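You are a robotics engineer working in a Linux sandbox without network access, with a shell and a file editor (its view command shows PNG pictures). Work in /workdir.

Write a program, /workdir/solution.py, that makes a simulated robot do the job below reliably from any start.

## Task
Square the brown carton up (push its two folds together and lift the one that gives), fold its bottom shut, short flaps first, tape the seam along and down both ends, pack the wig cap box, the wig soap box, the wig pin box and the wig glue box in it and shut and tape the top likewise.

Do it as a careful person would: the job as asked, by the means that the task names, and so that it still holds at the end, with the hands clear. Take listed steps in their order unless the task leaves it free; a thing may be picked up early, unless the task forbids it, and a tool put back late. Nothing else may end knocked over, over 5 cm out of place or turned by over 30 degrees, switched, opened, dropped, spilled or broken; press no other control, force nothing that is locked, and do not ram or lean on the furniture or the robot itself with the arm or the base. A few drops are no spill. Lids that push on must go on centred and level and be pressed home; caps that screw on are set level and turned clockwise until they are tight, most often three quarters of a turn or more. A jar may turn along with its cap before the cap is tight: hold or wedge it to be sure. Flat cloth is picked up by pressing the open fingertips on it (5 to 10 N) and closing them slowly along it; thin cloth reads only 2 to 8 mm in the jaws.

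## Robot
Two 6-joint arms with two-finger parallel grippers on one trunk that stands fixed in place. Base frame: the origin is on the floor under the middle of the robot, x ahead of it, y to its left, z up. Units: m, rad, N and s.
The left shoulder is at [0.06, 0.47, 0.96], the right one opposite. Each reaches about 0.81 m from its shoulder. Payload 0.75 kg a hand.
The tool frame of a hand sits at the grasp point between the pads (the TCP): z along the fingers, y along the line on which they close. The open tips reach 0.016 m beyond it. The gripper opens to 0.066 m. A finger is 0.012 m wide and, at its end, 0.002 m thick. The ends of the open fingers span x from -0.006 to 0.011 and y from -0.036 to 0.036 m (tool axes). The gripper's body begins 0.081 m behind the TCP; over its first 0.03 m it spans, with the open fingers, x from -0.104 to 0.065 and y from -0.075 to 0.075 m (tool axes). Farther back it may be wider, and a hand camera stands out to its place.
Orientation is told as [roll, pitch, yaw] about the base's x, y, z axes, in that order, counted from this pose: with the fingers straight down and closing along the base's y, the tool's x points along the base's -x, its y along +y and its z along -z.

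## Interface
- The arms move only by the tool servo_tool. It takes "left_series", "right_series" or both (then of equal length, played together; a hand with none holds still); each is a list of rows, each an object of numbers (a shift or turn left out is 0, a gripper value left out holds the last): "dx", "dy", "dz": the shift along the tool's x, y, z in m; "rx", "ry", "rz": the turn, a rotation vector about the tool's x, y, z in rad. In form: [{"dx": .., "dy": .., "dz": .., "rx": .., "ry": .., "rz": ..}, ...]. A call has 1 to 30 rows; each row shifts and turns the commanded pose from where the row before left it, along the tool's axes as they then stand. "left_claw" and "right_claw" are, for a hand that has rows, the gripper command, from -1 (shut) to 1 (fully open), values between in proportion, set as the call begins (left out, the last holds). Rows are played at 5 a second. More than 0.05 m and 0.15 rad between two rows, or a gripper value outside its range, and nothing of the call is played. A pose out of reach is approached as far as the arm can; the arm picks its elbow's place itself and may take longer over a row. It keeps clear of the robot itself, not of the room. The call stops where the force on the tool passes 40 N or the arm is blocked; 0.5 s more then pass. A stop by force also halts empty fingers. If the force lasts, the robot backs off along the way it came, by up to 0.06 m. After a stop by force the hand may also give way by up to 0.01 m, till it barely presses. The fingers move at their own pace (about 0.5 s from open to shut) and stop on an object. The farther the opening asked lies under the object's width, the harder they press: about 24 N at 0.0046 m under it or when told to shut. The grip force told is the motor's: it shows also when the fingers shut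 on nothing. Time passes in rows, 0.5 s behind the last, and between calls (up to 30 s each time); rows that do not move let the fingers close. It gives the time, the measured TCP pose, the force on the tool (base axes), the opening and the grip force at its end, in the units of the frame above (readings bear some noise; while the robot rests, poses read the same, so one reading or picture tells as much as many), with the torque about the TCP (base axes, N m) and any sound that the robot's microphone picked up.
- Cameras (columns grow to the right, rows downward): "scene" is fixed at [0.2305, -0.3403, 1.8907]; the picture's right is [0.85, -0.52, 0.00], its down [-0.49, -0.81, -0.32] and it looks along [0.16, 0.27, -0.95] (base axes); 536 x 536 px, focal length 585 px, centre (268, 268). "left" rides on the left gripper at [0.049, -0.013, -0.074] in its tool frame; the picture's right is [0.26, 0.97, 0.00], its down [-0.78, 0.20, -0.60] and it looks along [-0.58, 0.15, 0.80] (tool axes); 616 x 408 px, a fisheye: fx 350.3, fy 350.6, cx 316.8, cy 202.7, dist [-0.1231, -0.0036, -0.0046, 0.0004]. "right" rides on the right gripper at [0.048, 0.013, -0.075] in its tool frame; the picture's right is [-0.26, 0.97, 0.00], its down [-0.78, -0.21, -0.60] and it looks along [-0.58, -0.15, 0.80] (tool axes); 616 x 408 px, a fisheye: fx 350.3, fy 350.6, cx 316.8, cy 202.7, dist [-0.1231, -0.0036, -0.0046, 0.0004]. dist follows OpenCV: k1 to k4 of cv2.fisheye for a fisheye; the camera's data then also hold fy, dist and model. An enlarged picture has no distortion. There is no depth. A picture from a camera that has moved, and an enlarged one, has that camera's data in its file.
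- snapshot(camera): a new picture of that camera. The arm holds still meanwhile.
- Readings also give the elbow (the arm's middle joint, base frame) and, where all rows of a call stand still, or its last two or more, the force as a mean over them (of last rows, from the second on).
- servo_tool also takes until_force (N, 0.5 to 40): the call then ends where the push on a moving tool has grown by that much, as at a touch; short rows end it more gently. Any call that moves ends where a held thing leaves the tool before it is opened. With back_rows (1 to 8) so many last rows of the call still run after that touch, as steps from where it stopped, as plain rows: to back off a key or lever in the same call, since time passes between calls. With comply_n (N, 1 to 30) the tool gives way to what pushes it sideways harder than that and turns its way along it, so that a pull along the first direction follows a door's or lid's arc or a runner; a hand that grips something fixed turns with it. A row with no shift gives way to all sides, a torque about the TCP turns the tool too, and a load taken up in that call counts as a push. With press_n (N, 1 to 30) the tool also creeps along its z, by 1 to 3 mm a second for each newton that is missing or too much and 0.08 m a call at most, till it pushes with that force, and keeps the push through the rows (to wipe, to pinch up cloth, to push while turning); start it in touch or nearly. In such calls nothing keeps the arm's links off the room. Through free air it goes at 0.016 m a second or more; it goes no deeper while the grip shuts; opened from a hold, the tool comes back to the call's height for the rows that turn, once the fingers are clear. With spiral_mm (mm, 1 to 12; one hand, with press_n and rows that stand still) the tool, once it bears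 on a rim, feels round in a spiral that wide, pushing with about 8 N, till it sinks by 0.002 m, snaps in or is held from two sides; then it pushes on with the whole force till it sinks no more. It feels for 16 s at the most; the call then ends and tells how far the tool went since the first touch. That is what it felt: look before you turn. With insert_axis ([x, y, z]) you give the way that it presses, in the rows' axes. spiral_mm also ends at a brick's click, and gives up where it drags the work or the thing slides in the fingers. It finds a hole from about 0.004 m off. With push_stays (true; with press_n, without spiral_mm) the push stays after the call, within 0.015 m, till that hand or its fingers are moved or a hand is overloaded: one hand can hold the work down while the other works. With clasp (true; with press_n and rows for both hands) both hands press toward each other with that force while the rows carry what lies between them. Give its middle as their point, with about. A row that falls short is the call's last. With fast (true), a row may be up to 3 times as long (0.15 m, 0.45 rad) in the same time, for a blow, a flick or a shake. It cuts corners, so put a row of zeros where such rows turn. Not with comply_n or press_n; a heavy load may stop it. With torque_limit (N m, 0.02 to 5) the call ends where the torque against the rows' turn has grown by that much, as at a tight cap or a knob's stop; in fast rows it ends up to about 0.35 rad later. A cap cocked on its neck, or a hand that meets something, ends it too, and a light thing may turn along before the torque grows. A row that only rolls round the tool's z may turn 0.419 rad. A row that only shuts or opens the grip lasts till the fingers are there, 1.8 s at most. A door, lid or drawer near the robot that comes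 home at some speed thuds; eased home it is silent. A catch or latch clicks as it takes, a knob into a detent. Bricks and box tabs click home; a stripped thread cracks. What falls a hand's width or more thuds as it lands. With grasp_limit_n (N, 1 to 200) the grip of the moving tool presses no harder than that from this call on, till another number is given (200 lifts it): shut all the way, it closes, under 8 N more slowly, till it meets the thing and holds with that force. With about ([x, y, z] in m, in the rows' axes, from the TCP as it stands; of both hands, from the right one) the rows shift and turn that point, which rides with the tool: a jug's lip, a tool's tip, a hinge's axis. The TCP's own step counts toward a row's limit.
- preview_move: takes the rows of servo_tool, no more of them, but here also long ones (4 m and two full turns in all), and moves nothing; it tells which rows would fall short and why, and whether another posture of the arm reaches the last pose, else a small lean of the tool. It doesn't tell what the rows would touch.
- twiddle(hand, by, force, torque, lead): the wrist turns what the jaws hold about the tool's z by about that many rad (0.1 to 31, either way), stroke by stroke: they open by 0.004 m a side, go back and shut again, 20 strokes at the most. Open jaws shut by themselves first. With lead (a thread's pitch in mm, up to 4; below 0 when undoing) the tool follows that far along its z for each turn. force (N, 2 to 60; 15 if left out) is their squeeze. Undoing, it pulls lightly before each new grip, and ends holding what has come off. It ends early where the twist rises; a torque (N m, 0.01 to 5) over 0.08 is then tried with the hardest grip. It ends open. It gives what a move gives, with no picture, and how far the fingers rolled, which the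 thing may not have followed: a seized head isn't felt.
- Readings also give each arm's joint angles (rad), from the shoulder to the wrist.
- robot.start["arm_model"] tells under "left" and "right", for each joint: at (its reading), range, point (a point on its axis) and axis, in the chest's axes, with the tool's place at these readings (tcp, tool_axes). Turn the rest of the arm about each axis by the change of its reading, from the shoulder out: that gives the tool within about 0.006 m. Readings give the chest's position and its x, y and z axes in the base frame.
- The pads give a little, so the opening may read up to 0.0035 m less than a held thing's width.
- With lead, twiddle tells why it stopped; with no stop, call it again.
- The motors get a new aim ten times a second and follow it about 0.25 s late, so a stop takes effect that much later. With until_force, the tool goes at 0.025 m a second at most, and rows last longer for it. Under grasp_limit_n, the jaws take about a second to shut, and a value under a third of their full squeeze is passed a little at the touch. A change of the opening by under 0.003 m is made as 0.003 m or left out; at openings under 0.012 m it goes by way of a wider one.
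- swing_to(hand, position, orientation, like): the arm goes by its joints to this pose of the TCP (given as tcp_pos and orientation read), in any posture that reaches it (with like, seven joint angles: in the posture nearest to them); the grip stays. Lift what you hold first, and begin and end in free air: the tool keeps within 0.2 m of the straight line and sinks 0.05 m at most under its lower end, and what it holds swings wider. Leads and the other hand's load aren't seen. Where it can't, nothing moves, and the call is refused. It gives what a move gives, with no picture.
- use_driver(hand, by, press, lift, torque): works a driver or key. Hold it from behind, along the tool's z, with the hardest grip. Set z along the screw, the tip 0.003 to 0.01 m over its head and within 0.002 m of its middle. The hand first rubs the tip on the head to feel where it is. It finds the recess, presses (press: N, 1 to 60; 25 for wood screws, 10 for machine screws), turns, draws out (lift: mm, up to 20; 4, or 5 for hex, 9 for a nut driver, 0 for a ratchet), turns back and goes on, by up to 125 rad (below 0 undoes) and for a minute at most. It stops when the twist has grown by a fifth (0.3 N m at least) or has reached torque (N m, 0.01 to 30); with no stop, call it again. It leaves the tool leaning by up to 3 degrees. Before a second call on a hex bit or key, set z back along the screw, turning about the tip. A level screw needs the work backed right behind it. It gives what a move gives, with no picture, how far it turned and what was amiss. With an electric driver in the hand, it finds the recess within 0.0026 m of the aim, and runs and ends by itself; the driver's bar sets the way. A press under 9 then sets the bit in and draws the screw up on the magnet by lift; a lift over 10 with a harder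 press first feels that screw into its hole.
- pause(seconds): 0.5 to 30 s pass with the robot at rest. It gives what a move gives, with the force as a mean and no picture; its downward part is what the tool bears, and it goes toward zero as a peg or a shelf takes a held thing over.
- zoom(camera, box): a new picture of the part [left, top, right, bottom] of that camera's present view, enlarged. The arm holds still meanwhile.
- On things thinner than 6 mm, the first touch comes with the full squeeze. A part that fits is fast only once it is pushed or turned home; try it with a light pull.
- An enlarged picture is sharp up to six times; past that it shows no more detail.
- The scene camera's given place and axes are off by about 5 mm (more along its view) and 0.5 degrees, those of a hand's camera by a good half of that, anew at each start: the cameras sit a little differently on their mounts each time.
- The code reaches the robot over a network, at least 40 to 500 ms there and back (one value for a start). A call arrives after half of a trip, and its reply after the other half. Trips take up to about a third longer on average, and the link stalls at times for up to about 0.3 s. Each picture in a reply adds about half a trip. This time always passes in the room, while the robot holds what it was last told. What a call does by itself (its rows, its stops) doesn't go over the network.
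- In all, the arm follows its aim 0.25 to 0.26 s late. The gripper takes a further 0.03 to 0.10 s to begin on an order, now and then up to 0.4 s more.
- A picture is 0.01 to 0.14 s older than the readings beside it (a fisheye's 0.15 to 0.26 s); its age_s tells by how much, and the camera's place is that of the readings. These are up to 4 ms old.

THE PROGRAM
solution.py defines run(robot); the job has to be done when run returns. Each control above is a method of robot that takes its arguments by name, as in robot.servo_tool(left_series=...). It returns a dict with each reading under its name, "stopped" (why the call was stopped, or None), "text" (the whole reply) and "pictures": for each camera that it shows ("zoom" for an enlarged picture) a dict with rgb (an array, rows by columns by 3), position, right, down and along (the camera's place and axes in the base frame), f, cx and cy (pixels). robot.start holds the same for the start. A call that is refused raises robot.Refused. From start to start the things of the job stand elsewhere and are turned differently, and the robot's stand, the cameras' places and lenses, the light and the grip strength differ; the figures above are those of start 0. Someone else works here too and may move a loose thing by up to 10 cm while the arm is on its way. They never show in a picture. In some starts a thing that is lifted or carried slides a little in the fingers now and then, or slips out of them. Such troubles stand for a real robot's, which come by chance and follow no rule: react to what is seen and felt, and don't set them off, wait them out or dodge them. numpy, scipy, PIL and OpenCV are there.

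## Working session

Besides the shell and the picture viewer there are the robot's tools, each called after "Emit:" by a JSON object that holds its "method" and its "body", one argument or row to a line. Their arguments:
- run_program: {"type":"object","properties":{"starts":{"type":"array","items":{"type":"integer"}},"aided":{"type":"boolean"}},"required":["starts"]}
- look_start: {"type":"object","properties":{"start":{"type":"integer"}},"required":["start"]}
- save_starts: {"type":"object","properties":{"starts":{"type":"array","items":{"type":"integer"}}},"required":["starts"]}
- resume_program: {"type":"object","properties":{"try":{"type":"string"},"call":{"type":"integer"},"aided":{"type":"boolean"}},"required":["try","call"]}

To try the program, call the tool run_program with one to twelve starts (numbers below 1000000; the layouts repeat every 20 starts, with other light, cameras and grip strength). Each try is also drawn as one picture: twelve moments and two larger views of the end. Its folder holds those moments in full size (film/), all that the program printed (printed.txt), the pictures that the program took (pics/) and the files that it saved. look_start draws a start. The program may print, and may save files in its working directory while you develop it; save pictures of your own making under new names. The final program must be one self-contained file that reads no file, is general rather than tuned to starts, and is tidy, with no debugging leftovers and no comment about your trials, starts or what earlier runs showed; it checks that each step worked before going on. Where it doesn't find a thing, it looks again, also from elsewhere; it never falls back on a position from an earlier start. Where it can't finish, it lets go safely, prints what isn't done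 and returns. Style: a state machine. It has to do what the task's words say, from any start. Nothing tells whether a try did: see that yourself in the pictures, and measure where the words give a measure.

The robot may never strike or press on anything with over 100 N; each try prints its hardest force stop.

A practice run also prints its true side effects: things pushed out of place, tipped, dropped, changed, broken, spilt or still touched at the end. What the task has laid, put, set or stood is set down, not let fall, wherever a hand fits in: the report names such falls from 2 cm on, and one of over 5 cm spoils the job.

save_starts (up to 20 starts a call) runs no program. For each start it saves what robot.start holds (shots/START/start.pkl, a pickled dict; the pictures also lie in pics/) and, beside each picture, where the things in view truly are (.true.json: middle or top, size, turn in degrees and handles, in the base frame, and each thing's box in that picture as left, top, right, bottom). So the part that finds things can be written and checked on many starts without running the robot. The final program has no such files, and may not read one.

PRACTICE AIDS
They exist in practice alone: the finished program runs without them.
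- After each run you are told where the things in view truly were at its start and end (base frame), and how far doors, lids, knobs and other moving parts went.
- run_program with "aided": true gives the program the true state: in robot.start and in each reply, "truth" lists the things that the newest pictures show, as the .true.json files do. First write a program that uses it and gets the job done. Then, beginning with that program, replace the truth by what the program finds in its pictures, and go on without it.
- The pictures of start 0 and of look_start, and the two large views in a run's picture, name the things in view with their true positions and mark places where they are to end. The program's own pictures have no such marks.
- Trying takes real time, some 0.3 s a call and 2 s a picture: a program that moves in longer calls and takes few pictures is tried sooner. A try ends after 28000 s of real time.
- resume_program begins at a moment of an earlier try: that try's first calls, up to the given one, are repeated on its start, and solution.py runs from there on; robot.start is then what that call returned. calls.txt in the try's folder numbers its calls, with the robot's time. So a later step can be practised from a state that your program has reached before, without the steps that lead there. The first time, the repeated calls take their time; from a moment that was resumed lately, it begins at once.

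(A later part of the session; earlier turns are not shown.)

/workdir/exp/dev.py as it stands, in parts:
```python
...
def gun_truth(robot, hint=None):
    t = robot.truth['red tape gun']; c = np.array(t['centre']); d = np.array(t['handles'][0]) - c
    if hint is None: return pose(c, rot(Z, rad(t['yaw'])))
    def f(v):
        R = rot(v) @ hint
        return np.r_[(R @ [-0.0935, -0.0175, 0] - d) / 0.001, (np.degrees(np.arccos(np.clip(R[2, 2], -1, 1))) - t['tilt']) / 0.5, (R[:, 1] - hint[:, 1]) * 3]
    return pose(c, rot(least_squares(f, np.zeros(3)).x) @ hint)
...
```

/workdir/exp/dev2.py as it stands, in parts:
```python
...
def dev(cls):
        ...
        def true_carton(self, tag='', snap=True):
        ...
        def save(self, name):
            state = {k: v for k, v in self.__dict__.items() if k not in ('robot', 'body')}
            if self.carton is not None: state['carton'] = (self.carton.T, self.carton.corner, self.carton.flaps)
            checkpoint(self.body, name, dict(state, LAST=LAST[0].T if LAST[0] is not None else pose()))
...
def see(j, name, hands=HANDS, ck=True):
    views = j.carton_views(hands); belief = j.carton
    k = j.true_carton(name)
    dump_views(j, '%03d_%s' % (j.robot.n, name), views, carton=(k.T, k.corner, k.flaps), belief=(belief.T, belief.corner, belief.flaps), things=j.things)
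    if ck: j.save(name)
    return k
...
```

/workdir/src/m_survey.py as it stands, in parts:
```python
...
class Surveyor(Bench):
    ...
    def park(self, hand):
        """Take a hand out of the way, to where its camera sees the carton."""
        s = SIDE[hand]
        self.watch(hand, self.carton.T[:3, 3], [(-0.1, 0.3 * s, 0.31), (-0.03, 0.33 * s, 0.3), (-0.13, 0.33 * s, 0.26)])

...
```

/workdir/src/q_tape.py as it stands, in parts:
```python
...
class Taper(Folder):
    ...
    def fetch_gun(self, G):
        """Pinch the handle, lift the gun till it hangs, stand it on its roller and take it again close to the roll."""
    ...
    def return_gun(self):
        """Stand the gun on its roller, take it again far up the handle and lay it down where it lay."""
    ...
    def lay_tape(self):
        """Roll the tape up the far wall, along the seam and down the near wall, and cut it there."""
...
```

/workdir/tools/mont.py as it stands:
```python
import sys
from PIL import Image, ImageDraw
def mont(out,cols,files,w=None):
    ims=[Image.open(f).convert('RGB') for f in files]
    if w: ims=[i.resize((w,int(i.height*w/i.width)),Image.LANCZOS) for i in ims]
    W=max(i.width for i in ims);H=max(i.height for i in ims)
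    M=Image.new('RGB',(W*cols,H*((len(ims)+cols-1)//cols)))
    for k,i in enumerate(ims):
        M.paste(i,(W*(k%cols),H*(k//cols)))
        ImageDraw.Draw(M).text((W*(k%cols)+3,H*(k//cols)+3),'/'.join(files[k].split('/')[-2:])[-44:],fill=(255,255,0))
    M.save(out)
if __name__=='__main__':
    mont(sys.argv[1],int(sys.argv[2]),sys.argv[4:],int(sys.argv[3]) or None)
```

```bash
cd /workdir; cat exp/dev.py exp/dev2.py exp/w1.py exp/w2.py exp/v1.py exp/v2.py tools/seq.py tools/off.py
```

```text
# ---- DEV
import pickle, time, base64, zlib
np.set_printoptions(precision=4, suppress=True, linewidth=200)
LOG = open('log.txt', 'w')
BODY = []
def log(*a):
    print(*a, file=LOG); LOG.flush()
KNOWN = ('time', 'tcp_pos', 'orientation', 'contact_force', 'mean force', 'wrist_torque', 'grip_width', 'grip_force', 'joint angles', '_elbow', "z of", 'chest position', 'chest axes', 'taken', 'stops so far')
class Spy:
    def __init__(self, robot, n=0):
        self.r = robot; self.start = robot.start; self.n = n; self.Refused = robot.Refused
        self.truth = {}; self.hist = []; self.t = 0; self.see(robot.start); self.shots = []
    def see(self, r):
        self.t = r.get('time', self.t)
        self.fresh = {t['name'].replace('brown carton ', ''): t for t in r.get('truth', [])}
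        self.truth.update(self.fresh)
    def __getattr__(self, k):
        f = getattr(self.r, k)
        def g(**kw):
            r = f(**kw); self.n += 1; self.see(r)
            extra = [l for l in r['text'].split('\n') if not l.split(':')[0].endswith(KNOWN) and 'of its own' not in l]
            if extra: log('  .. call', self.n, k, extra)
            arms = {h: dict(BODY[0][h].__dict__) for h in HANDS} if BODY else None
            with open('hist.pkl', 'ab') as o: pickle.dump((self.n, k, {a: b for a, b in r.items() if a not in ('pictures',)}, arms), o)
            return r
        return g
def flaps(robot):
    return ' '.join('%s=%.4g' % (''.join(w[0] for w in k.split()), v['now']) for k, v in sorted(robot.fresh.items()) if 'now' in v and not (k in ('back wall', 'right wall') and 'left wall' in robot.fresh) and (abs(v['now']) > 0.6))
def thing(robot, k):
    t = robot.truth.get(k)
    return None if t is None else '%s%s y%s t%s' % ('' if k in robot.fresh else 'OLD', t.get('centre', t.get('top')), t.get('yaw'), t.get('tilt'))
def status(b, tag=''):
    r = b.robot
    I = lambda v: ','.join('%d' % round(x) for x in v)
    log('[%d t%.0f] %s' % (r.n, r.t, tag), ' '.join('%s %s m %s F %s w%.0f' % (h[0].upper(), I(b[h].at[:3, 3] * 1000), I(b[h].miss() * 1000), I(b[h].force), b[h].width * 1000) for h in HANDS if b[h].goal is not None), '|', flaps(r), thing(r, 'brown carton') or '')
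def shot(b, name, at=None, size=0.25, cam='scene'):
    from PIL import Image, ImageDraw
    r = b.robot
    if at is None:
        p = r.snapshot(camera=cam)['pictures'][cam]
    else:
        c = SCENE; d = np.array(at) - c['position']; z = d @ c['along']
        u, v = c['cx'] + c['f'] * (d @ c['right']) / z, c['cy'] + c['f'] * (d @ c['down']) / z; h = min(size * c['f'] / z, 267)
        u, v = np.clip(u, h, 536 - h), np.clip(v, h, 536 - h)
        p = r.zoom(camera='scene', box=[int(u - h), int(v - h), int(u + h), int(v + h)])['pictures']['zoom']
    Image.fromarray(p['rgb']).save('s%03d_%s.png' % (r.n, name))
    return p
def checkpoint(b, name, extra=None):
    pickle.dump(dict(n=b.robot.n, arms={h: b[h].__dict__ for h in HANDS}, scene={k: v for k, v in SCENE.items() if k != 'rgb'}, extra=extra, truth=b.robot.truth), open('ck_%s.pkl' % name, 'wb'))
    log('== checkpoint', name, b.robot.n)
def begin(robot):
    global SCENE
    if CK is None:
        b = Body(Spy(robot)); SCENE = robot.start['pictures']['scene']; BODY.append(b); return b, None
    ck = pickle.loads(zlib.decompress(base64.b64decode(CK)))
    b = Body.__new__(Body); b.robot = Spy(robot, ck['n']); b.arms = {h: Arm(h) for h in HANDS}
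    for h in HANDS: b[h].__dict__.update(ck['arms'][h])
    SCENE = ck['scene']; b.robot.truth = {**ck['truth'], **b.robot.truth}
    BODY.append(b)
    return b, ck['extra']
def gun_truth(robot, hint=None):
    t = robot.truth['red tape gun']; c = np.array(t['centre']); d = np.array(t['handles'][0]) - c
    if hint is None: return pose(c, rot(Z, rad(t['yaw'])))
    def f(v):
        R = rot(v) @ hint
        return np.r_[(R @ [-0.0935, -0.0175, 0] - d) / 0.001, (np.degrees(np.arccos(np.clip(R[2, 2], -1, 1))) - t['tilt']) / 0.5, (R[:, 1] - hint[:, 1]) * 3]
    return pose(c, rot(least_squares(f, np.zeros(3)).x) @ hint)
def gstat(b, tag, hand='left', quiet=False):
    t = b.robot.truth['red tape gun']; A = b[hand].at; d = unit(np.array(t['centre']) - t['handles'][0]); y = A[:3, 1]
    x = unit(d - y * (d @ y)); G = gun_truth(b.robot, np.column_stack([x, y, np.cross(x, y)])); T = inv(A) @ G
    gx, gy = T[:3, 0], T[:3, 1]
    if not quiet: status(b, tag)
    log('     gun%s tcp-in-gun %s pivot %.0f play %.1f twist %.1f roller %s foot %.3f grip %.0f' % ('' if 'red tape gun' in b.robot.fresh else ' OLD', (inv(T)[:3, 3] * 1000).round(), np.degrees(np.arctan2(gx[2], -gx[0])), np.degrees(np.arcsin(gx[1])), np.degrees(np.arcsin(T[1, 2])), (apply(G, [0.1415, -0.0505, 0.003]) * 1000).round(), t['foot_top_z'][0], b.reply[hand + '_grip_force']))
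    return G
HOLD = pose([-0.106, -0.0175, -0.006], np.column_stack([-Z, Y, X]))
def gun_at(p, beta, t, n=Z):
    c, s = np.cos(rad(beta)), np.sin(rad(beta)); x, y = -(c * t + s * n), c * n - s * t
    R = np.column_stack([x, y, np.cross(x, y)])
    return pose(p - R @ ROLLER, R) @ HOLD
LIKE = np.array([0, 0, 1.5, 0, 1.5, 0])
LAST = [None]
def carton_truth(robot, guess=None):
    F = robot.fresh; flaps = np.zeros(8); corner = None
    SIM = dict(lower='bottom', upper='top')
    for i, (w, e) in enumerate(FLAPS):
        t = robot.truth.get('%s %s flap' % (w, SIM[e]))
        if t: flaps[i] = rad(t['now'])
    for src in (robot.truth, F):
        for k in ('back wall', 'right wall', 'left wall'):
            if k in src: corner = rad(180 - src[k]['now'] if k == 'back wall' else src[k]['now'])
    guess = guess if guess is not None else LAST[0].T if LAST[0] is not None else pose([0.45, 0.1, 0.75], np.column_stack([Y, Z, X]))
    def make(v): return Carton(pose(guess[:3, 3] + v[:3], rot(v[3:]) @ guess[:3, :3]), corner, flaps)
    def f(v):
        c = make(v); r = [v * 1e-4]
        for k, (T, half) in c.panels().items():
            name = 'brown carton' if k == 'front' else k + ' wall' if isinstance(k, str) else '%s %s flap' % (k[0], SIM[k[1]])
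            if name in F:
                r.append(T[:3, 3] - F[name]['centre'])
                if 'pivot' in F[name] and not isinstance(k, str): r.append(T[:3, 3] - T[:3, 1] * FLAP / 2 - F[name]['pivot'])
        return np.concatenate(r)
    s = least_squares(f, np.zeros(6)); c = make(s.x); c.err = np.abs(s.fun).max(); LAST[0] = c
    return c
def cstat(b, tag='', quiet=False):
    c = carton_truth(b.robot); I = lambda v: ','.join('%d' % round(x) for x in v); R = c.T[:3, :3]
    if not quiet:
        r = b.robot; log('[%d t%.0f] %s' % (r.n, r.t, tag), ' '.join('%s %s m %s F %s w%.0f' % (h[0].upper(), I(b[h].at[:3, 3] * 1000), I(b[h].miss() * 1000), I(b[h].force), b[h].width * 1000) for h in HANDS if b[h].goal is not None))
    log('     carton %s ex az%.0f el%.0f ez %s corner %.1f bottom %s top %s (err %.0f n%d)' % (I(c.T[:3, 3] * 1000), np.degrees(np.arctan2(R[1, 0], R[0, 0])), np.degrees(np.arcsin(R[2, 0])), I(R[:, 2] * 100), np.degrees(c.corner), I(np.degrees(c.flaps[:4])), I(np.degrees(c.flaps[4:])), c.err * 1000, sum('flap' in k or 'wall' in k for k in b.robot.fresh)))
    return c
def statics(robot):
    out = {}
    for k, t in robot.truth.items():
        if k.startswith('wig') or 'tray' in k or k == 'red tape gun':
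            if abs(t['centre'][2] - 0.76) < 0.03: out[k.replace('packing', 'gun')] = (pose(t['centre'], rot(Z, rad(t['yaw']))), np.array(t['size']) / 2)
    return out
def dev(cls):
    class Dev(cls):
        def __init__(self, robot):
            b, extra = begin(robot)
            cls.__init__(self, b.robot) if CK is None else None
            self.robot, self.body = b.robot, b
            if isinstance(extra, dict):
                state = dict(extra); LAST[0] = Carton(state.pop('LAST'))
                if state.get('carton') is not None: state['carton'] = Carton(*state['carton'])
                self.__dict__.update(state)
            else:
                self.things, self.carton, self.loads = statics(b.robot), None, {hand: np.zeros((0, 4)) for hand in HANDS}
                if extra is not None: LAST[0] = Carton(extra[-1] if isinstance(extra, tuple) else extra)
        def note(self, *w): log('   ', *w)
        def check(self, tag): return cstat(self.body, tag)
        def true_carton(self, tag='', snap=True):
            if snap: self.robot.snapshot(camera='scene')
            if LAST[0] is not None and self.carton is not None:
                cands = [self.carton.T @ np.diag(d) for d in ([1., 1, 1, 1], [1., -1, -1, 1], [-1., -1, 1, 1], [-1., 1, -1, 1])]
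                fits = [carton_truth(self.robot, T) for T in cands]; LAST[0] = min(fits, key=lambda c: c.err)
            k = cstat(self.body, tag)
            if k.T[2, 2] < -0.7: k = k.flipped()
            if k.T[:3, 0] @ [0.6, 0.8, 0] < 0: k = Carton(k.T @ np.diag([-1., -1, 1, 1]), k.corner, k.flaps[[2, 3, 0, 1, 6, 7, 4, 5]])
            self.carton = k
            return k
        def save(self, name):
            state = {k: v for k, v in self.__dict__.items() if k not in ('robot', 'body')}
            if self.carton is not None: state['carton'] = (self.carton.T, self.carton.corner, self.carton.flaps)
            checkpoint(self.body, name, dict(state, LAST=LAST[0].T if LAST[0] is not None else pose()))
        def shot(self, name='s', size=0.25):
            shot(self.body, name, self.carton.T[:3, 3] + 0.04 * Z, size); self.robot.snapshot(camera='scene')
    return Dev
def gun_now(j, hand='left'):
    b = j.body; t = b.robot.truth['red tape gun']; A = b[hand].at; d = unit(np.array(t['centre']) - t['handles'][0]); y = A[:3, 1]
    x = unit(d - y * (d @ y)); return gun_truth(b.robot, np.column_stack([x, y, np.cross(x, y)]))
def gcheck(j, tag):
    b = j.body; G = gun_now(j); T = inv(b['left'].at) @ G; I = lambda v: ','.join('%d' % round(x) for x in v)
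    S = seam_frame(j.carton); L = inv(S) @ G
    log('[%d t%.0f] %s' % (b.robot.n, b.robot.t, tag), ' '.join('%s m %s F %s w%.1f' % (h[0].upper(), I(S[:3, :3].T @ b[h].miss() * 1000), I(S[:3, :3].T @ b[h].force), b[h].width * 1000) for h in HANDS),
        '| gun%s pinch %s pivot %.0f play %.1f roller %s lean %.0f axis %s' % ('' if 'red tape gun' in b.robot.fresh else ' OLD', I(apply(inv(T), [0, 0, TIP - 0.004]) * 1000), np.degrees(np.arctan2(T[2, 0], -T[0, 0])), np.degrees(np.arcsin(T[1, 0])),
        I(apply(L, ROLLER) * 1000), np.degrees(np.arctan2(-L[0, 0], -L[2, 0])), I(L[:3, 2] * 57.3)), 'grip %.1f' % b.reply['left_grip_force'])
    return G
Taper.gcheck = gcheck
def aim_roller(j, want, mask):
    j.robot.snapshot(camera='right')
    err = apply(inv(seam_frame(j.carton)) @ gun_now(j), ROLLER) - want
    j.drift = j.drift + err * mask; log('   drift', (j.drift * 1000).round())
Taper.aim_roller = aim_roller
def tape_view(j):
    b = j.body; S = seam_frame(j.carton)
    b.move(0.15, left=j.gun_at(-0.02, 0.1, 0, HANGS))
    V = S @ tip_pose(np.array([0.2, 0.0, 0.03]), rot(Y, rad(35)) @ aim(-Z, -Y))
    b.move(right=V, claws=dict(right=JAW)); shot(b, 'r', cam='right'); j.check('')
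    shot(b, 's', S[:3, 3], 0.2)
def bcheck(j, name, tag):
    t = j.robot.truth[name]; I = lambda v: ','.join('%d' % round(x) for x in v); b = j.body
    k = cstat(b, tag); A = b['right'].at
    T = k.T if k.T[:3, 0] @ j.carton.T[:3, 0] > 0 else k.T @ np.diag([-1., -1, 1, 1])
    log('     %s%s in carton %s in tool %s yaw %s tilt %s foot %s' % (name, '' if name in j.robot.fresh else ' OLD', I(apply(inv(T), t['centre']) * 1000), I(apply(inv(A), t['centre']) * 1000), t['yaw'], t.get('tilt'), t.get('foot_top_z')))
Packer.bcheck = bcheck
def dump_views(j, name, views, **more):
    pickle.dump(dict(views=[dict(v.__dict__) for v in views], truth=dict(j.robot.truth), fresh=list(j.robot.fresh), errors={h: j.body[h].errors for h in HANDS},
                     joints={h: (j.body[h].joints, j.body[h].width) for h in HANDS}, **more), open('v_%s.pkl' % name, 'wb'))

def see(j, name, hands=HANDS, ck=True):
    views = j.carton_views(hands); belief = j.carton
    k = j.true_carton(name)
    dump_views(j, '%03d_%s' % (j.robot.n, name), views, carton=(k.T, k.corner, k.flaps), belief=(belief.T, belief.corner, belief.flaps), things=j.things)
    if ck: j.save(name)
    return k
def survey(j):
    views, points = j.calibrate(); r = j.robot
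    r.snapshot(camera='scene'); dump_views(j, 'cal', views, points=points)
    j.things = statics(r); j.things['leaflet'] = leaning_sheet(points); log(j.things.keys(), j.things['leaflet'])
    c = np.array(r.truth['left wall']['centre']) - [0, 0.035, 0]
    LAST[0] = j.carton = Carton(pose([c[0], c[1] - 0.075, 0.746], LYING), rad(2))
    return c
def flat_shift(j, c):
    edge = j.things['order tray'][0][1, 3] + 0.075
    return np.array([np.clip(c[0], 0.39, 0.43) - c[0], max(0, edge + 0.03 - (c[1] - 0.26)), 0])
def run(robot):
    j = dev(Packer)(robot); b = j.body; r = j.robot
    c = survey(j); see(j, 'flat')
    d = flat_shift(j, c)
    if np.abs(d).max() > 0.012: j.drag_flat(d); see(j, 'dragged')
    j.square(); see(j, 'square')
    j.turn_up(j.free_place([0.39, 0.105], SEAM)); see(j, 'legs')
    j.fold_short(); see(j, 'short')
    j.fold_long(); see(j, 'long')
def run(robot):
    j = dev(Packer)(robot); b = j.body; r = j.robot
    j.square(); see(j, 'square')
    j.turn_up(j.free_place([0.39, 0.105], SEAM)); see(j, 'legs')
    j.fold_short(); see(j, 'short')
    j.fold_long(); see(j, 'long')
def run(robot):
    j = dev(Packer)(robot); b = j.body; r = j.robot
    log(list(j.things))
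    k = j.true_carton('start')
    j.shift_carton(j.free_place([0.39, 0.0], 0), 0)
    j.true_carton('shifted')
    j.spread_flaps()
    j.true_carton('spread'); j.park('left'); j.shot(); j.save('spread')
    for name in BOXES:
        j.pack(name); j.true_carton('')
    j.park('right'); j.shot(); j.save('packed')
def run(robot):
    j = dev(Packer)(robot); b = j.body; r = j.robot
    k = j.true_carton('start')
    j.shift_carton([0.39, 0.105], SEAM + rad(5))
    j.true_carton('shifted'); j.save('shifted')
    j.fold_short(150, 18)
    j.true_carton('short'); j.save('short')
    j.fold_long()
    j.true_carton('long'); j.shot(); j.save('long')
    j.park('right')
    j.fetch_gun(gun_truth(r)); j.true_carton('gun'); j.save('gun')
    j.lay_tape(); tape_view(j); j.save('taped')
def sequence(j):
    c=j.L['c']; edge=j.things['order tray'][0][1,3]+0.075
    tape=j.free_place([0.39,0.105],SEAM)
    pk=j.free_place([0.39,0.0],0)
    if V: print(tape,pk)
    d=np.array([np.clip(c[0],0.39,0.43)-c[0], max(0,edge+0.03-(c[1]-0.26)),0])
    if np.abs(d).max()>0.012: j.step('drag_flat',d)
    j.step("park","left"); j.step("park","right"); j.step("square")
    j.step('turn_up',tape)
    def shut():
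        j.step('fold_short'); j.step('fold_long')
        G=j.things['red tape gun'][0]
        j.step('fetch_gun',G); j.step('lay_tape'); j.carton=j.carton.folded(('front','back'),np.pi/2); j.step('return_gun')
    shut()
    j.step('turn_over',tape+[0.01,0])
    j.step('shift_carton',pk,rad(0))
    j.step('spread_flaps'); j.park('left')
    for name in BOXES: j.step('pack',name)
    j.step('shift_carton',tape,SEAM)
    shut()
# offline access to the sources and to dumped views
import sys,glob,pickle,time
exec(''.join(open(f).read() for f in sorted(glob.glob('/workdir/src/[a-y]_*.py'))))
np.set_printoptions(precision=3,suppress=True,linewidth=200)
def load(p):
    d=pickle.load(open(p,'rb')); vs=[]
    for s in d['views']:
        v=View.__new__(View); v.__dict__.update(s); vs.append(v)
    d['views']=vs; d['truth']={k.replace('brown carton ',''):t for k,t in d['truth'].items()}; return d
def save(im,p='/tmp/m.png'): cv2.imwrite(p,np.ascontiguousarray(im[...,::-1]) if im.ndim==3 else im)
def tile(ims,c):
    ims=list(ims)+[np.zeros_like(ims[0])]*(-len(ims)%c); return np.vstack([np.hstack(ims[i:i+c]) for i in range(0,len(ims),c)])
```

```bash
cd /workdir
mkdir -p keep/views; for r in runs/084_start9 runs/085_start9; do for f in $r/v_*.pkl; do cp $f keep/views/$(basename $r)_$(basename $f); done; done; ls -la keep/views; du -sh runs; df -h /workdir | tail -1; cat tools/mk.py tools/last.sh
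cat > exp/w3.py <<'E'
def run(robot):
    j = dev(Packer)(robot); b = j.body; r = j.robot
    j.fetch_gun(gun_truth(r)); j.true_carton('gun'); j.save('gun')
    j.lay_tape(); j.save('taped')
    j.park('right'); j.true_carton('taped')
    j.return_gun(); see(j, 'back')
E
python3 tools/mk.py exp/w3.py 085_start9 long
```

```text
total 21032
drwxr-xr-x 2 agent agent     4096 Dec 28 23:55 .
drwxr-xr-x 5 agent agent     4096 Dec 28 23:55 ..
-rw-r--r-- 1 agent agent  1532417 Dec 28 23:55 084_start9_v_057_flat.pkl
-rw-r--r-- 1 agent agent 13846624 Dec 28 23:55 084_start9_v_cal.pkl
-rw-r--r-- 1 agent agent  1532495 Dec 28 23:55 085_start9_v_089_square.pkl
-rw-r--r-- 1 agent agent  1532517 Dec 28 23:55 085_start9_v_107_legs.pkl
-rw-r--r-- 1 agent agent  1532738 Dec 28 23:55 085_start9_v_124_short.pkl
-rw-r--r-- 1 agent agent  1532658 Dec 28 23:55 085_start9_v_140_long.pkl
691M	runs
/dev/vda        252G  2.5G   79G   3% /
# usage: mk.py EXPFILE [RUN CKNAME]
import sys,glob,base64,zlib,pickle
src=''.join(open(f).read() for f in sorted(glob.glob('src/[a-y]_*.py')))
ck='None'
if len(sys.argv)>2:
    run=glob.glob('runs/%s*'%sys.argv[2])[0]
    raw=open('%s/ck_%s.pkl'%(run,sys.argv[3]),'rb').read()
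    ck=repr(base64.b64encode(zlib.compress(raw)).decode())
    print('resume',run,'call',pickle.loads(raw)['n'])
out=src+open('exp/dev.py').read()+open('exp/dev2.py').read()+'CK = %s\n'%ck+open(sys.argv[1]).read()
compile(out,'solution.py','exec')
open('solution.py','w').write(out)
#!/bin/bash
# print log of the last run and build a montage of its dev shots
d=$(ls -d runs/* | tail -1); [ -n "$1" ] && d=$(ls -d runs/$1* | tail -1)
echo $d; cut -c1-260 $d/log.txt | tail -${N:-70}
python3 -c "from PIL import Image; Image.new(\"RGB\",(8,8)).save(\"/tmp/m.png\")"
fs=$(ls $d/s[0-9]*.png 2>/dev/null); [ -n "$fs" ] && python3 tools/mont.py /tmp/m.png ${C:-4} ${W:-420} $fs
resume runs/085_start9 call 140
```

Emit:
{"method": "resume_program", "body": {
  "try": "085_start9",
  "call": 140,
  "aided": true
}}

```text
start 9: the program ran to its end; ended at 331 s after 70 calls; force stops 0; side effects: none; picture: runs/086_start9/film.png
truly, at the start (base frame, m): brown carton middle [0.4, 0.165, 0.742], turned -90.0 degrees; wig cap box middle [0.278, -0.202, 0.761], turned -97.0 degrees; brown carton inside top [0.355, 0.165, 0.818], turned -90.0 degrees; wig soap box middle [0.364, -0.209, 0.76], turned -95.0 degrees; wig pin box middle [0.446, -0.216, 0.758], turned -94.0 degrees; wig glue box middle [0.517, -0.222, 0.759], turned -92.0 degrees; brown carton left bottom flap middle [0.315, 0.2, 0.748], turned to 0.0 degrees (shut 90.0, open 0.0); brown carton front bottom flap middle [0.311, 0.165, 0.742], turned to 0.0 degrees (shut 90.0, open 0.0); brown carton left wall middle [0.4, 0.2, 0.748], turned to 2.0 degrees (shut 90.0, open 0.0); brown carton back bottom flap middle [0.311, 0.015, 0.751], turned to 0.0 degrees (shut 90.0, open 0.0); order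 tray middle [0.398, -0.212, 0.745], turned -95.0 degrees; brown carton back wall middle [0.4, 0.015, 0.751], turned to 178.0 degrees (shut 90.0, open 0.0); brown carton left top flap middle [0.485, 0.2, 0.748], turned to 0.0 degrees (shut 90.0, open 0.0); brown carton front top flap middle [0.489, 0.165, 0.742], turned to 0.0 degrees (shut 90.0, open 0.0); brown carton back top flap middle [0.489, 0.015, 0.751], turned to 0.0 degrees (shut 90.0, open 0.0); red tape gun middle [0.401, 0.418, 0.773], turned -4.0 degrees
truly, at the end (base frame, m): brown carton middle [0.35, 0.178, 0.866], turned -148.0 degrees; wig cap box middle [0.278, -0.202, 0.761], turned -97.0 degrees; brown carton inside top [0.39, 0.113, 0.911], turned -148.0 degrees; wig soap box middle [0.364, -0.209, 0.76], turned -95.0 degrees; wig pin box middle [0.446, -0.216, 0.758], turned -94.0 degrees; wig glue box middle [0.517, -0.222, 0.759], turned -92.0 degrees; brown carton right bottom flap middle [0.326, 0.071, 0.91], turned to 95.5 degrees (shut 90.0, open 0.0); brown carton front bottom flap middle [0.37, 0.146, 0.917], turned to 90.4 degrees (shut 90.0, open 0.0); brown carton back bottom flap middle [0.405, 0.077, 0.917], turned to 90.4 degrees (shut 90.0, open 0.0); brown carton right wall middle [0.293, 0.052, 0.866], turned to 87.5 degrees (shut 90.0, open 0.0); brown carton left bottom flap middle [0.45, 0.151, 0.911], turned to 93.7 degrees (shut 90.0, open 0.0); brown carton back wall middle [0.426, 0.044, 0.866], turned to 92.5 degrees (shut 90.0, open 0.0); brown carton left wall middle [0.483, 0.17, 0.866], turned to 87.5 degrees (shut 90.0, open 0.0); red tape gun middle [0.387, 0.421, 0.773], turned -3.0 degrees; brown carton front top flap middle [0.35, 0.177, 0.778], turned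 to 1.4 degrees (shut 90.0, open 0.0); packing tray middle [0.406, 0.418, 0.745], turned -94.0 degrees
truly, parts that move: brown carton left bottom flap turns from 90 (shut) to 0 (open) degrees: 0 at the start, 0 to 155.3 on the way, 93.7 at the end; brown carton front bottom flap turns from 90 (shut) to 0 (open) degrees: 0 at the start, 0 to 90.6 on the way, 90.4 at the end; brown carton left wall turns from 90 (shut) to 0 (open) degrees: 2 at the start, 2 to 135 on the way, 87.5 at the end; brown carton back bottom flap turns from 90 (shut) to 0 (open) degrees: 0 at the start, -26.7 to 90.6 on the way, 90.4 at the end; brown carton back wall turns from 90 (shut) to 0 (open) degrees: 178 at the start, 45 to 178 on the way, 92.5 at the end; brown carton left top flap turns from 90 (shut) to 0 (open) degrees: 0 at the start, 0 to 0 on the way, 0 at the end; brown carton front top flap turns from 90 (shut) to 0 (open) degrees: 0 at the start, 0 to 4.5 on the way, 1.4 at the end; brown carton back top flap turns from 90 (shut) to 0 (open) degrees: 0 at the start, -2.9 to 0.8 on the way, 0.4 at the end
```

```bash
cd /workdir; N=100 tools/last.sh | grep -v -E "^    travel|checkpoint" | cut -c1-200
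```

```text
runs/086_start9
    left 0 cost 0.5 gap 23 graze inf [-0.25 -0.09  2.41  0.    0.82 -0.18] [-0.09 -0.14  1.92  0.02  0.67 -0.03]
[144 t230] gripped L m 0,0,-1 F 0,-1,7 w21.7 R m 2,1,0 F -9,-1,0 w65.8 | gun pinch -95,-19,3 pivot 0 play -0.4 roller -259,-129,-144 lean 90 axis 0,0,57 grip 20.3
[145 t234] lifted L m 1,-2,1 F 11,-7,-9 w21.7 R m 2,1,1 F -8,-1,-1 w65.8 | gun pinch -102,-20,9 pivot 107 play -0.0 roller -324,-135,-103 lean 19 axis -42,32,22 grip 20.1
[146 t236] hangs L m -1,-1,2 F 9,-7,-6 w22.0 R m 2,1,1 F -7,-1,0 w65.8 | gun pinch -106,-21,7 pivot 132 play -0.5 roller -244,-193,-122 lean -2 axis -48,31,-2 grip 7.0
[148 t239] stands L m 2,0,-2 F -1,2,6 w21.7 R m 2,1,1 F -8,0,0 w65.8 | gun pinch -107,-20,8 pivot 132 play -0.6 roller -256,-205,-164 lean 12 axis -48,32,-2 grip 19.5
[149 t240] open L m 1,0,-2 F 0,2,4 w25.8 R m 2,1,1 F -6,-1,1 w65.8 | gun pinch -107,-22,22 pivot 130 play -1.6 roller -252,-207,-164 lean 14 axis -47,33,0 grip 0.1
[150 t242] slid L m 1,2,1 F -1,3,7 w26.1 R m 2,1,2 F -7,-1,-1 w65.8 | gun pinch -62,-20,24 pivot 128 play 8.9 roller -284,-232,-163 lean 24 axis -44,37,0 grip 1.4
[152 t245] lifted L m 0,1,1 F 1,1,-14 w22.0 R m 3,1,2 F -6,0,0 w65.8 | gun pinch -62,-20,25 pivot 129 play -3.5 roller -256,-197,-140 lean 14 axis -46,35,1 grip 19.3
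[153 t245] gun L 506,365,990 m 1,-1,1 F 0,-1,-14 w22 R 317,-135,1117 m -2,-2,2 F 5,3,0 w66
     carton 387,111,866 ex az32 el0 ez 0,0,-100 corner 87.5 bottom 51,94,51,96 top 2,0,0,0 (err 1 n8)
    right (35, -1) cost 0.5 gap 99 graze inf [ 1.24  0.55  1.05 -0.42  1.08  0.79] [ 1.24  0.6   1.23 -0.49  0.88  0.91]
    left 0 cost 0.7 gap 77 graze inf [-0.38  0.3   1.03 -0.34  1.19  0.69] [-1.72  0.46  1.48  1.23  1.38 -0.67]
[160 t258] [-0.136, 0.03, 0.0, -0.105, 0.0, 0.0] L m 1,0,1 F -15,20,8 w22.0 R m -1,-3,-4 F -7,-8,24 w51.0 | gun pinch -61,-18,27 pivot 129 play -3.1 roller -144,-8,14 lean 3 axis 1,57,1 grip 19.6
   drift [ -9.  -8. -16.]
[162 t260] [-0.146, -0.043, 0.0, -0.105, 0.0, 0.0] L m 2,0,2 F -13,20,3 w22.0 R m 0,-3,-4 F -7,-6,23 w51.0 | gun pinch -61,-17,26 pivot 129 play -3.6 roller -142,0,-41 lean 2 axis 2,57,1 grip 19.3
[163 t261] [-0.13, -0.043, 6.0, 0.017, 3.5, 0.0] L m 2,1,3 F -14,20,3 w21.7 R m 0,-3,-4 F -5,-7,23 w51.0 | gun pinch -62,-18,26 pivot 129 play 1.6 roller -126,2,-40 lean 7 axis 1,57,1 grip 19.0
[164 t262] [-0.124, -0.043, 6.0, 0.017, 3.5, 0.0] L m 1,1,3 F -15,19,2 w22.0 R m 0,-3,-4 F -4,-6,22 w51.0 | gun pinch -63,-18,27 pivot 129 play 2.8 roller -125,2,-41 lean 9 axis 1,57,1 grip 19.1
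[165 t263] [-0.118, -0.043, 6.0, 0.017, 3.5, 0.0] L m 1,1,3 F -14,20,2 w22.0 R m 0,-3,-4 F -5,-6,23 w51.0 | gun pinch -62,-17,27 pivot 129 play 4.8 roller -127,1,-41 lean 11 axis 2,57,1 grip 19.9
[166 t264] [-0.112, -0.043, 6.0, 0.017, 3.5, 0.0] L m 0,-1,3 F -15,20,2 w22.6 R m 0,-3,-4 F -3,-5,23 w51.0 | gun pinch -63,-18,27 pivot 129 play 5.5 roller -125,0,-41 lean 12 axis 1,57,1 grip 21.3
  .. call 167 servo_tool ['heard: rip']
[167 t266] [-0.106, -0.043, 6.0, 0.017, 3.5, 0.0] L m -2,-1,3 F -16,20,2 w22.6 R m 0,-3,-4 F -3,-5,22 w51.0 | gun pinch -63,-18,27 pivot 129 play 6.1 roller -126,0,-41 lean 13 axis 2,57,1 grip 21.7
  .. call 168 servo_tool ['heard: rip']
[168 t268] [-0.1, 0.0, 6.0, 0.017, 3.5, 0.0] L m 0,-1,6 F -2,-6,-13 w22.6 R m 0,-2,-4 F -2,-3,21 w51.0 | gun pinch -64,-17,27 pivot 129 play 6.4 roller -120,1,4 lean 13 axis 4,57,1 grip 22.6
[169 t270] [-0.108, 0.022, 0.0, -0.105, 0.0, 0.0] L m -1,-1,-1 F -13,21,8 w21.7 R m 0,-2,-4 F 0,-2,21 w51.3 | gun pinch -64,-18,27 pivot 129 play 0.7 roller -124,0,17 lean 7 axis 1,57,1 grip 18.9
   drift [-24.  -9. -21.]
[171 t272] [-0.108, 0.012, -2.0, -0.105, 0.0, 6.0] L m -3,0,-2 F -10,15,11 w21.7 R m 0,-2,-4 F -1,-2,21 w51.3 | gun pinch -64,-18,26 pivot 130 play 0.7 roller -111,-3,10 lean 5 axis 1,57,0 grip 18.8
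  .. call 172 servo_tool ['heard: rip']
[172 t274] [-0.045, 0.012, -2.0, -0.183, 0.0, 7.0] L m -2,0,-2 F -7,15,11 w21.7 R m -1,-2,-4 F 0,-1,21 w51.3 | gun pinch -64,-19,26 pivot 130 play 0.4 roller -61,-2,10 lean 9 axis 0,57,0 grip 18.9
   drift [-41. -11. -21.]
  .. call 177 servo_tool ['heard: rip, rip, rip']
[177 t283] [0.06, 0.012, 0.0, -0.183, 0.0, 7.0] L m -2,-1,-3 F -1,-3,-4 w21.7 R m 1,-3,-3 F 3,1,24 w0.0 | gun pinch -64,-17,27 pivot 130 play 0.9 roller 59,-5,10 lean 11 axis 2,57,-1 grip 18.7
   drift [-39. -16. -21.]
  .. call 179 servo_tool ['heard: rip']
[179 t285] [0.106, 0.012, 2.0, -0.183, 0.0, 6.0] L m -3,1,-5 F -5,-15,-8 w21.7 R m 1,-3,-3 F 4,1,24 w0.0 | gun pinch -63,-18,27 pivot 130 play 0.3 roller 102,2,10 lean 13 axis 1,57,-1 grip 19.0
[180 t288] [0.138, 0.02, 52.0, -0.183, 0.0, 0.0] L m -1,-2,2 F -20,-18,-11 w22.0 R m 1,-3,-3 F 5,2,23 w0.0 | gun pinch -65,-19,27 pivot 130 play -3.8 roller 147,5,45 lean 57 axis 0,57,1 grip 19.4
   drift [-30. -11.   3.]
[182 t290] [0.138, -0.004, 52.0, -0.183, 0.0, 0.0] L m 0,0,2 F 18,17,-4 w22.0 R m 1,-3,-3 F 4,2,23 w0.0 | gun pinch -65,-19,27 pivot 130 play -3.6 roller 138,2,-2 lean 58 axis 0,57,1 grip 19.8
[183 t291] [0.126, -0.004, 52.0, -0.183, -3.5, 0.0] L m -5,1,3 F 20,18,-4 w22.6 R m 1,-3,-3 F 4,1,22 w0.0 | gun pinch -66,-20,27 pivot 129 play -6.3 roller 126,4,-8 lean 55 axis -1,57,2 grip 21.9
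[184 t292] [0.12, -0.004, 52.0, -0.183, -3.5, 0.0] L m 0,0,4 F 21,18,-3 w22.6 R m 1,-3,-3 F 5,1,22 w0.0 | gun pinch -65,-20,27 pivot 129 play -6.5 roller 127,4,-10 lean 54 axis -1,57,3 grip 21.8
  .. call 185 servo_tool ['heard: rip']
[185 t294] [0.114, -0.004, 52.0, -0.183, -3.5, 0.0] L m 0,0,4 F 19,15,-4 w23.2 R m 1,-3,-3 F 4,1,22 w0.0 | gun pinch -66,-22,27 pivot 135 play -7.7 roller 128,-9,-15 lean 52 axis -10,56,7 grip 20.2
[186 t295] [0.108, -0.034, 52.0, -0.183, -3.5, 0.0] L m 1,-1,3 F 7,2,2 w23.5 R m 1,-3,-3 F 5,1,23 w0.0 | gun pinch -67,-21,28 pivot 137 play -8.2 roller 127,-17,-48 lean 52 axis -14,55,8 grip 22.4
  .. call 187 servo_tool ['heard: snap']
[187 t297] [0.108, -0.034, 44.0, -0.183, -3.5, 0.0] L m -2,0,4 F 12,8,-6 w23.8 R m 1,-3,-3 F 6,2,22 w0.0 | gun pinch -66,-21,28 pivot 137 play -8.7 roller 130,-17,-50 lean 43 axis -16,55,6 grip 19.9
[188 t300] [0.114, 0.08, 5.0, -0.105, 0.0, 0.0] L m 1,-1,1 F 0,1,-13 w21.2 R m 1,-3,-3 F 5,1,21 w0.0 | gun pinch -67,-21,29 pivot 137 play -4.5 roller 140,-20,60 lean 6 axis -11,56,-5 grip 18.9
    right (0, 340) cost 0.1 gap 109 graze inf [ 0.66  0.07  1.42  0.62  1.47 -0.03] [ 0.66  0.07  1.42  0.62  1.47 -0.03]
[192 t305] taped L 283,30,1199 m -2,1,4 F 0,-4,-9 w21 R 317,-127,1116 m 0,-1,-1 F 15,12,7 w66
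     carton 388,111,866 ex az32 el-0 ez 0,0,-100 corner 87.5 bottom 90,94,90,96 top 4,0,0,0 (err 1 n8)
    left 0 cost 0.4 gap 23 graze inf [-0.47  0.05  1.92  0.87  0.8  -0.76] [-0.25  0.14  2.47 -0.    0.53 -0.18]
[194 t308] above L m 0,0,0 F 1,3,2 w21.2 R m 1,1,-1 F -16,-2,5 w65.8 | gun pinch -69,-22,26 pivot 137 play -4.1 roller -232,-207,-127 lean 7 axis -53,23,-2 grip 18.6
[195 t310] stands L m -3,2,7 F 0,3,10 w21.2 R m 1,1,-1 F -15,-1,4 w65.8 | gun pinch -71,-20,28 pivot 141 play 4.8 roller -244,-251,-163 lean 11 axis -49,29,-8 grip 18.3
[196 t312] open L m -1,1,-1 F 0,3,4 w24.4 R m 2,1,-1 F -12,-2,3 w65.8 | gun pinch -62,-17,22 pivot 140 play 8.0 roller -245,-255,-160 lean 13 axis -41,37,-15 grip 5.9
[197 t314] slid L m 1,1,-2 F 8,-15,-5 w25.5 R m 2,1,-1 F -12,-1,2 w65.8 | gun pinch -94,-19,19 pivot 118 play -8.0 roller -210,-202,-162 lean 4 axis -46,33,-8 grip 1.0
[198 t316] shut L m 0,1,-3 F 6,-10,1 w22.6 R m 2,1,-1 F -10,-2,2 w65.8 | gun pinch -95,-20,19 pivot 114 play -4.4 roller -230,-207,-163 lean 8 axis -46,33,-5 grip 18.7
[199 t319] tilted L m 0,1,4 F -5,10,4 w22.0 R m 2,1,-1 F -9,0,1 w65.8 | gun pinch -94,-20,19 pivot 116 play -1.7 roller -224,-211,-158 lean 23 axis -43,32,20 grip 18.7
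[201 t322] lies L m 2,-1,3 F 6,-12,15 w22.0 R m 2,1,0 F -9,-1,1 w65.8 | gun pinch -83,-20,10 pivot -3 play -0.5 roller -249,-140,-135 lean 94 axis 3,-1,57 grip 10.6
[203 t325] left L m 2,0,-1 F 2,0,-10 w44.9 R m 3,2,0 F -7,-1,1 w65.8 | gun pinch -83,-20,83 pivot 0 play 1.0 roller -249,-141,-144 lean 90 axis 0,0,57 grip 0.0
    left (0, 300) cost 0.5 gap 222 graze inf [ 0.27 -0.26  2.11 -1.12  1.72 -0.39] [ 0.27 -0.26  2.11 -1.12  1.72 -0.39]
    right (0, 340) cost 0.0 gap 207 graze inf [ 0.66  0.07  1.42  0.62  1.47 -0.03] [ 0.66  0.07  1.42  0.62  1.47 -0.03]
[210 t330] back L 315,356,1109 m 0,0,2 F 0,-2,-7 w66 R 316,-129,1121 m -2,-2,4 F -11,-7,-10 w66
     carton 388,111,866 ex az32 el-0 ez 0,0,-100 corner 87.5 bottom 90,94,90,96 top 1,0,0,0 (err 1 n8)
```

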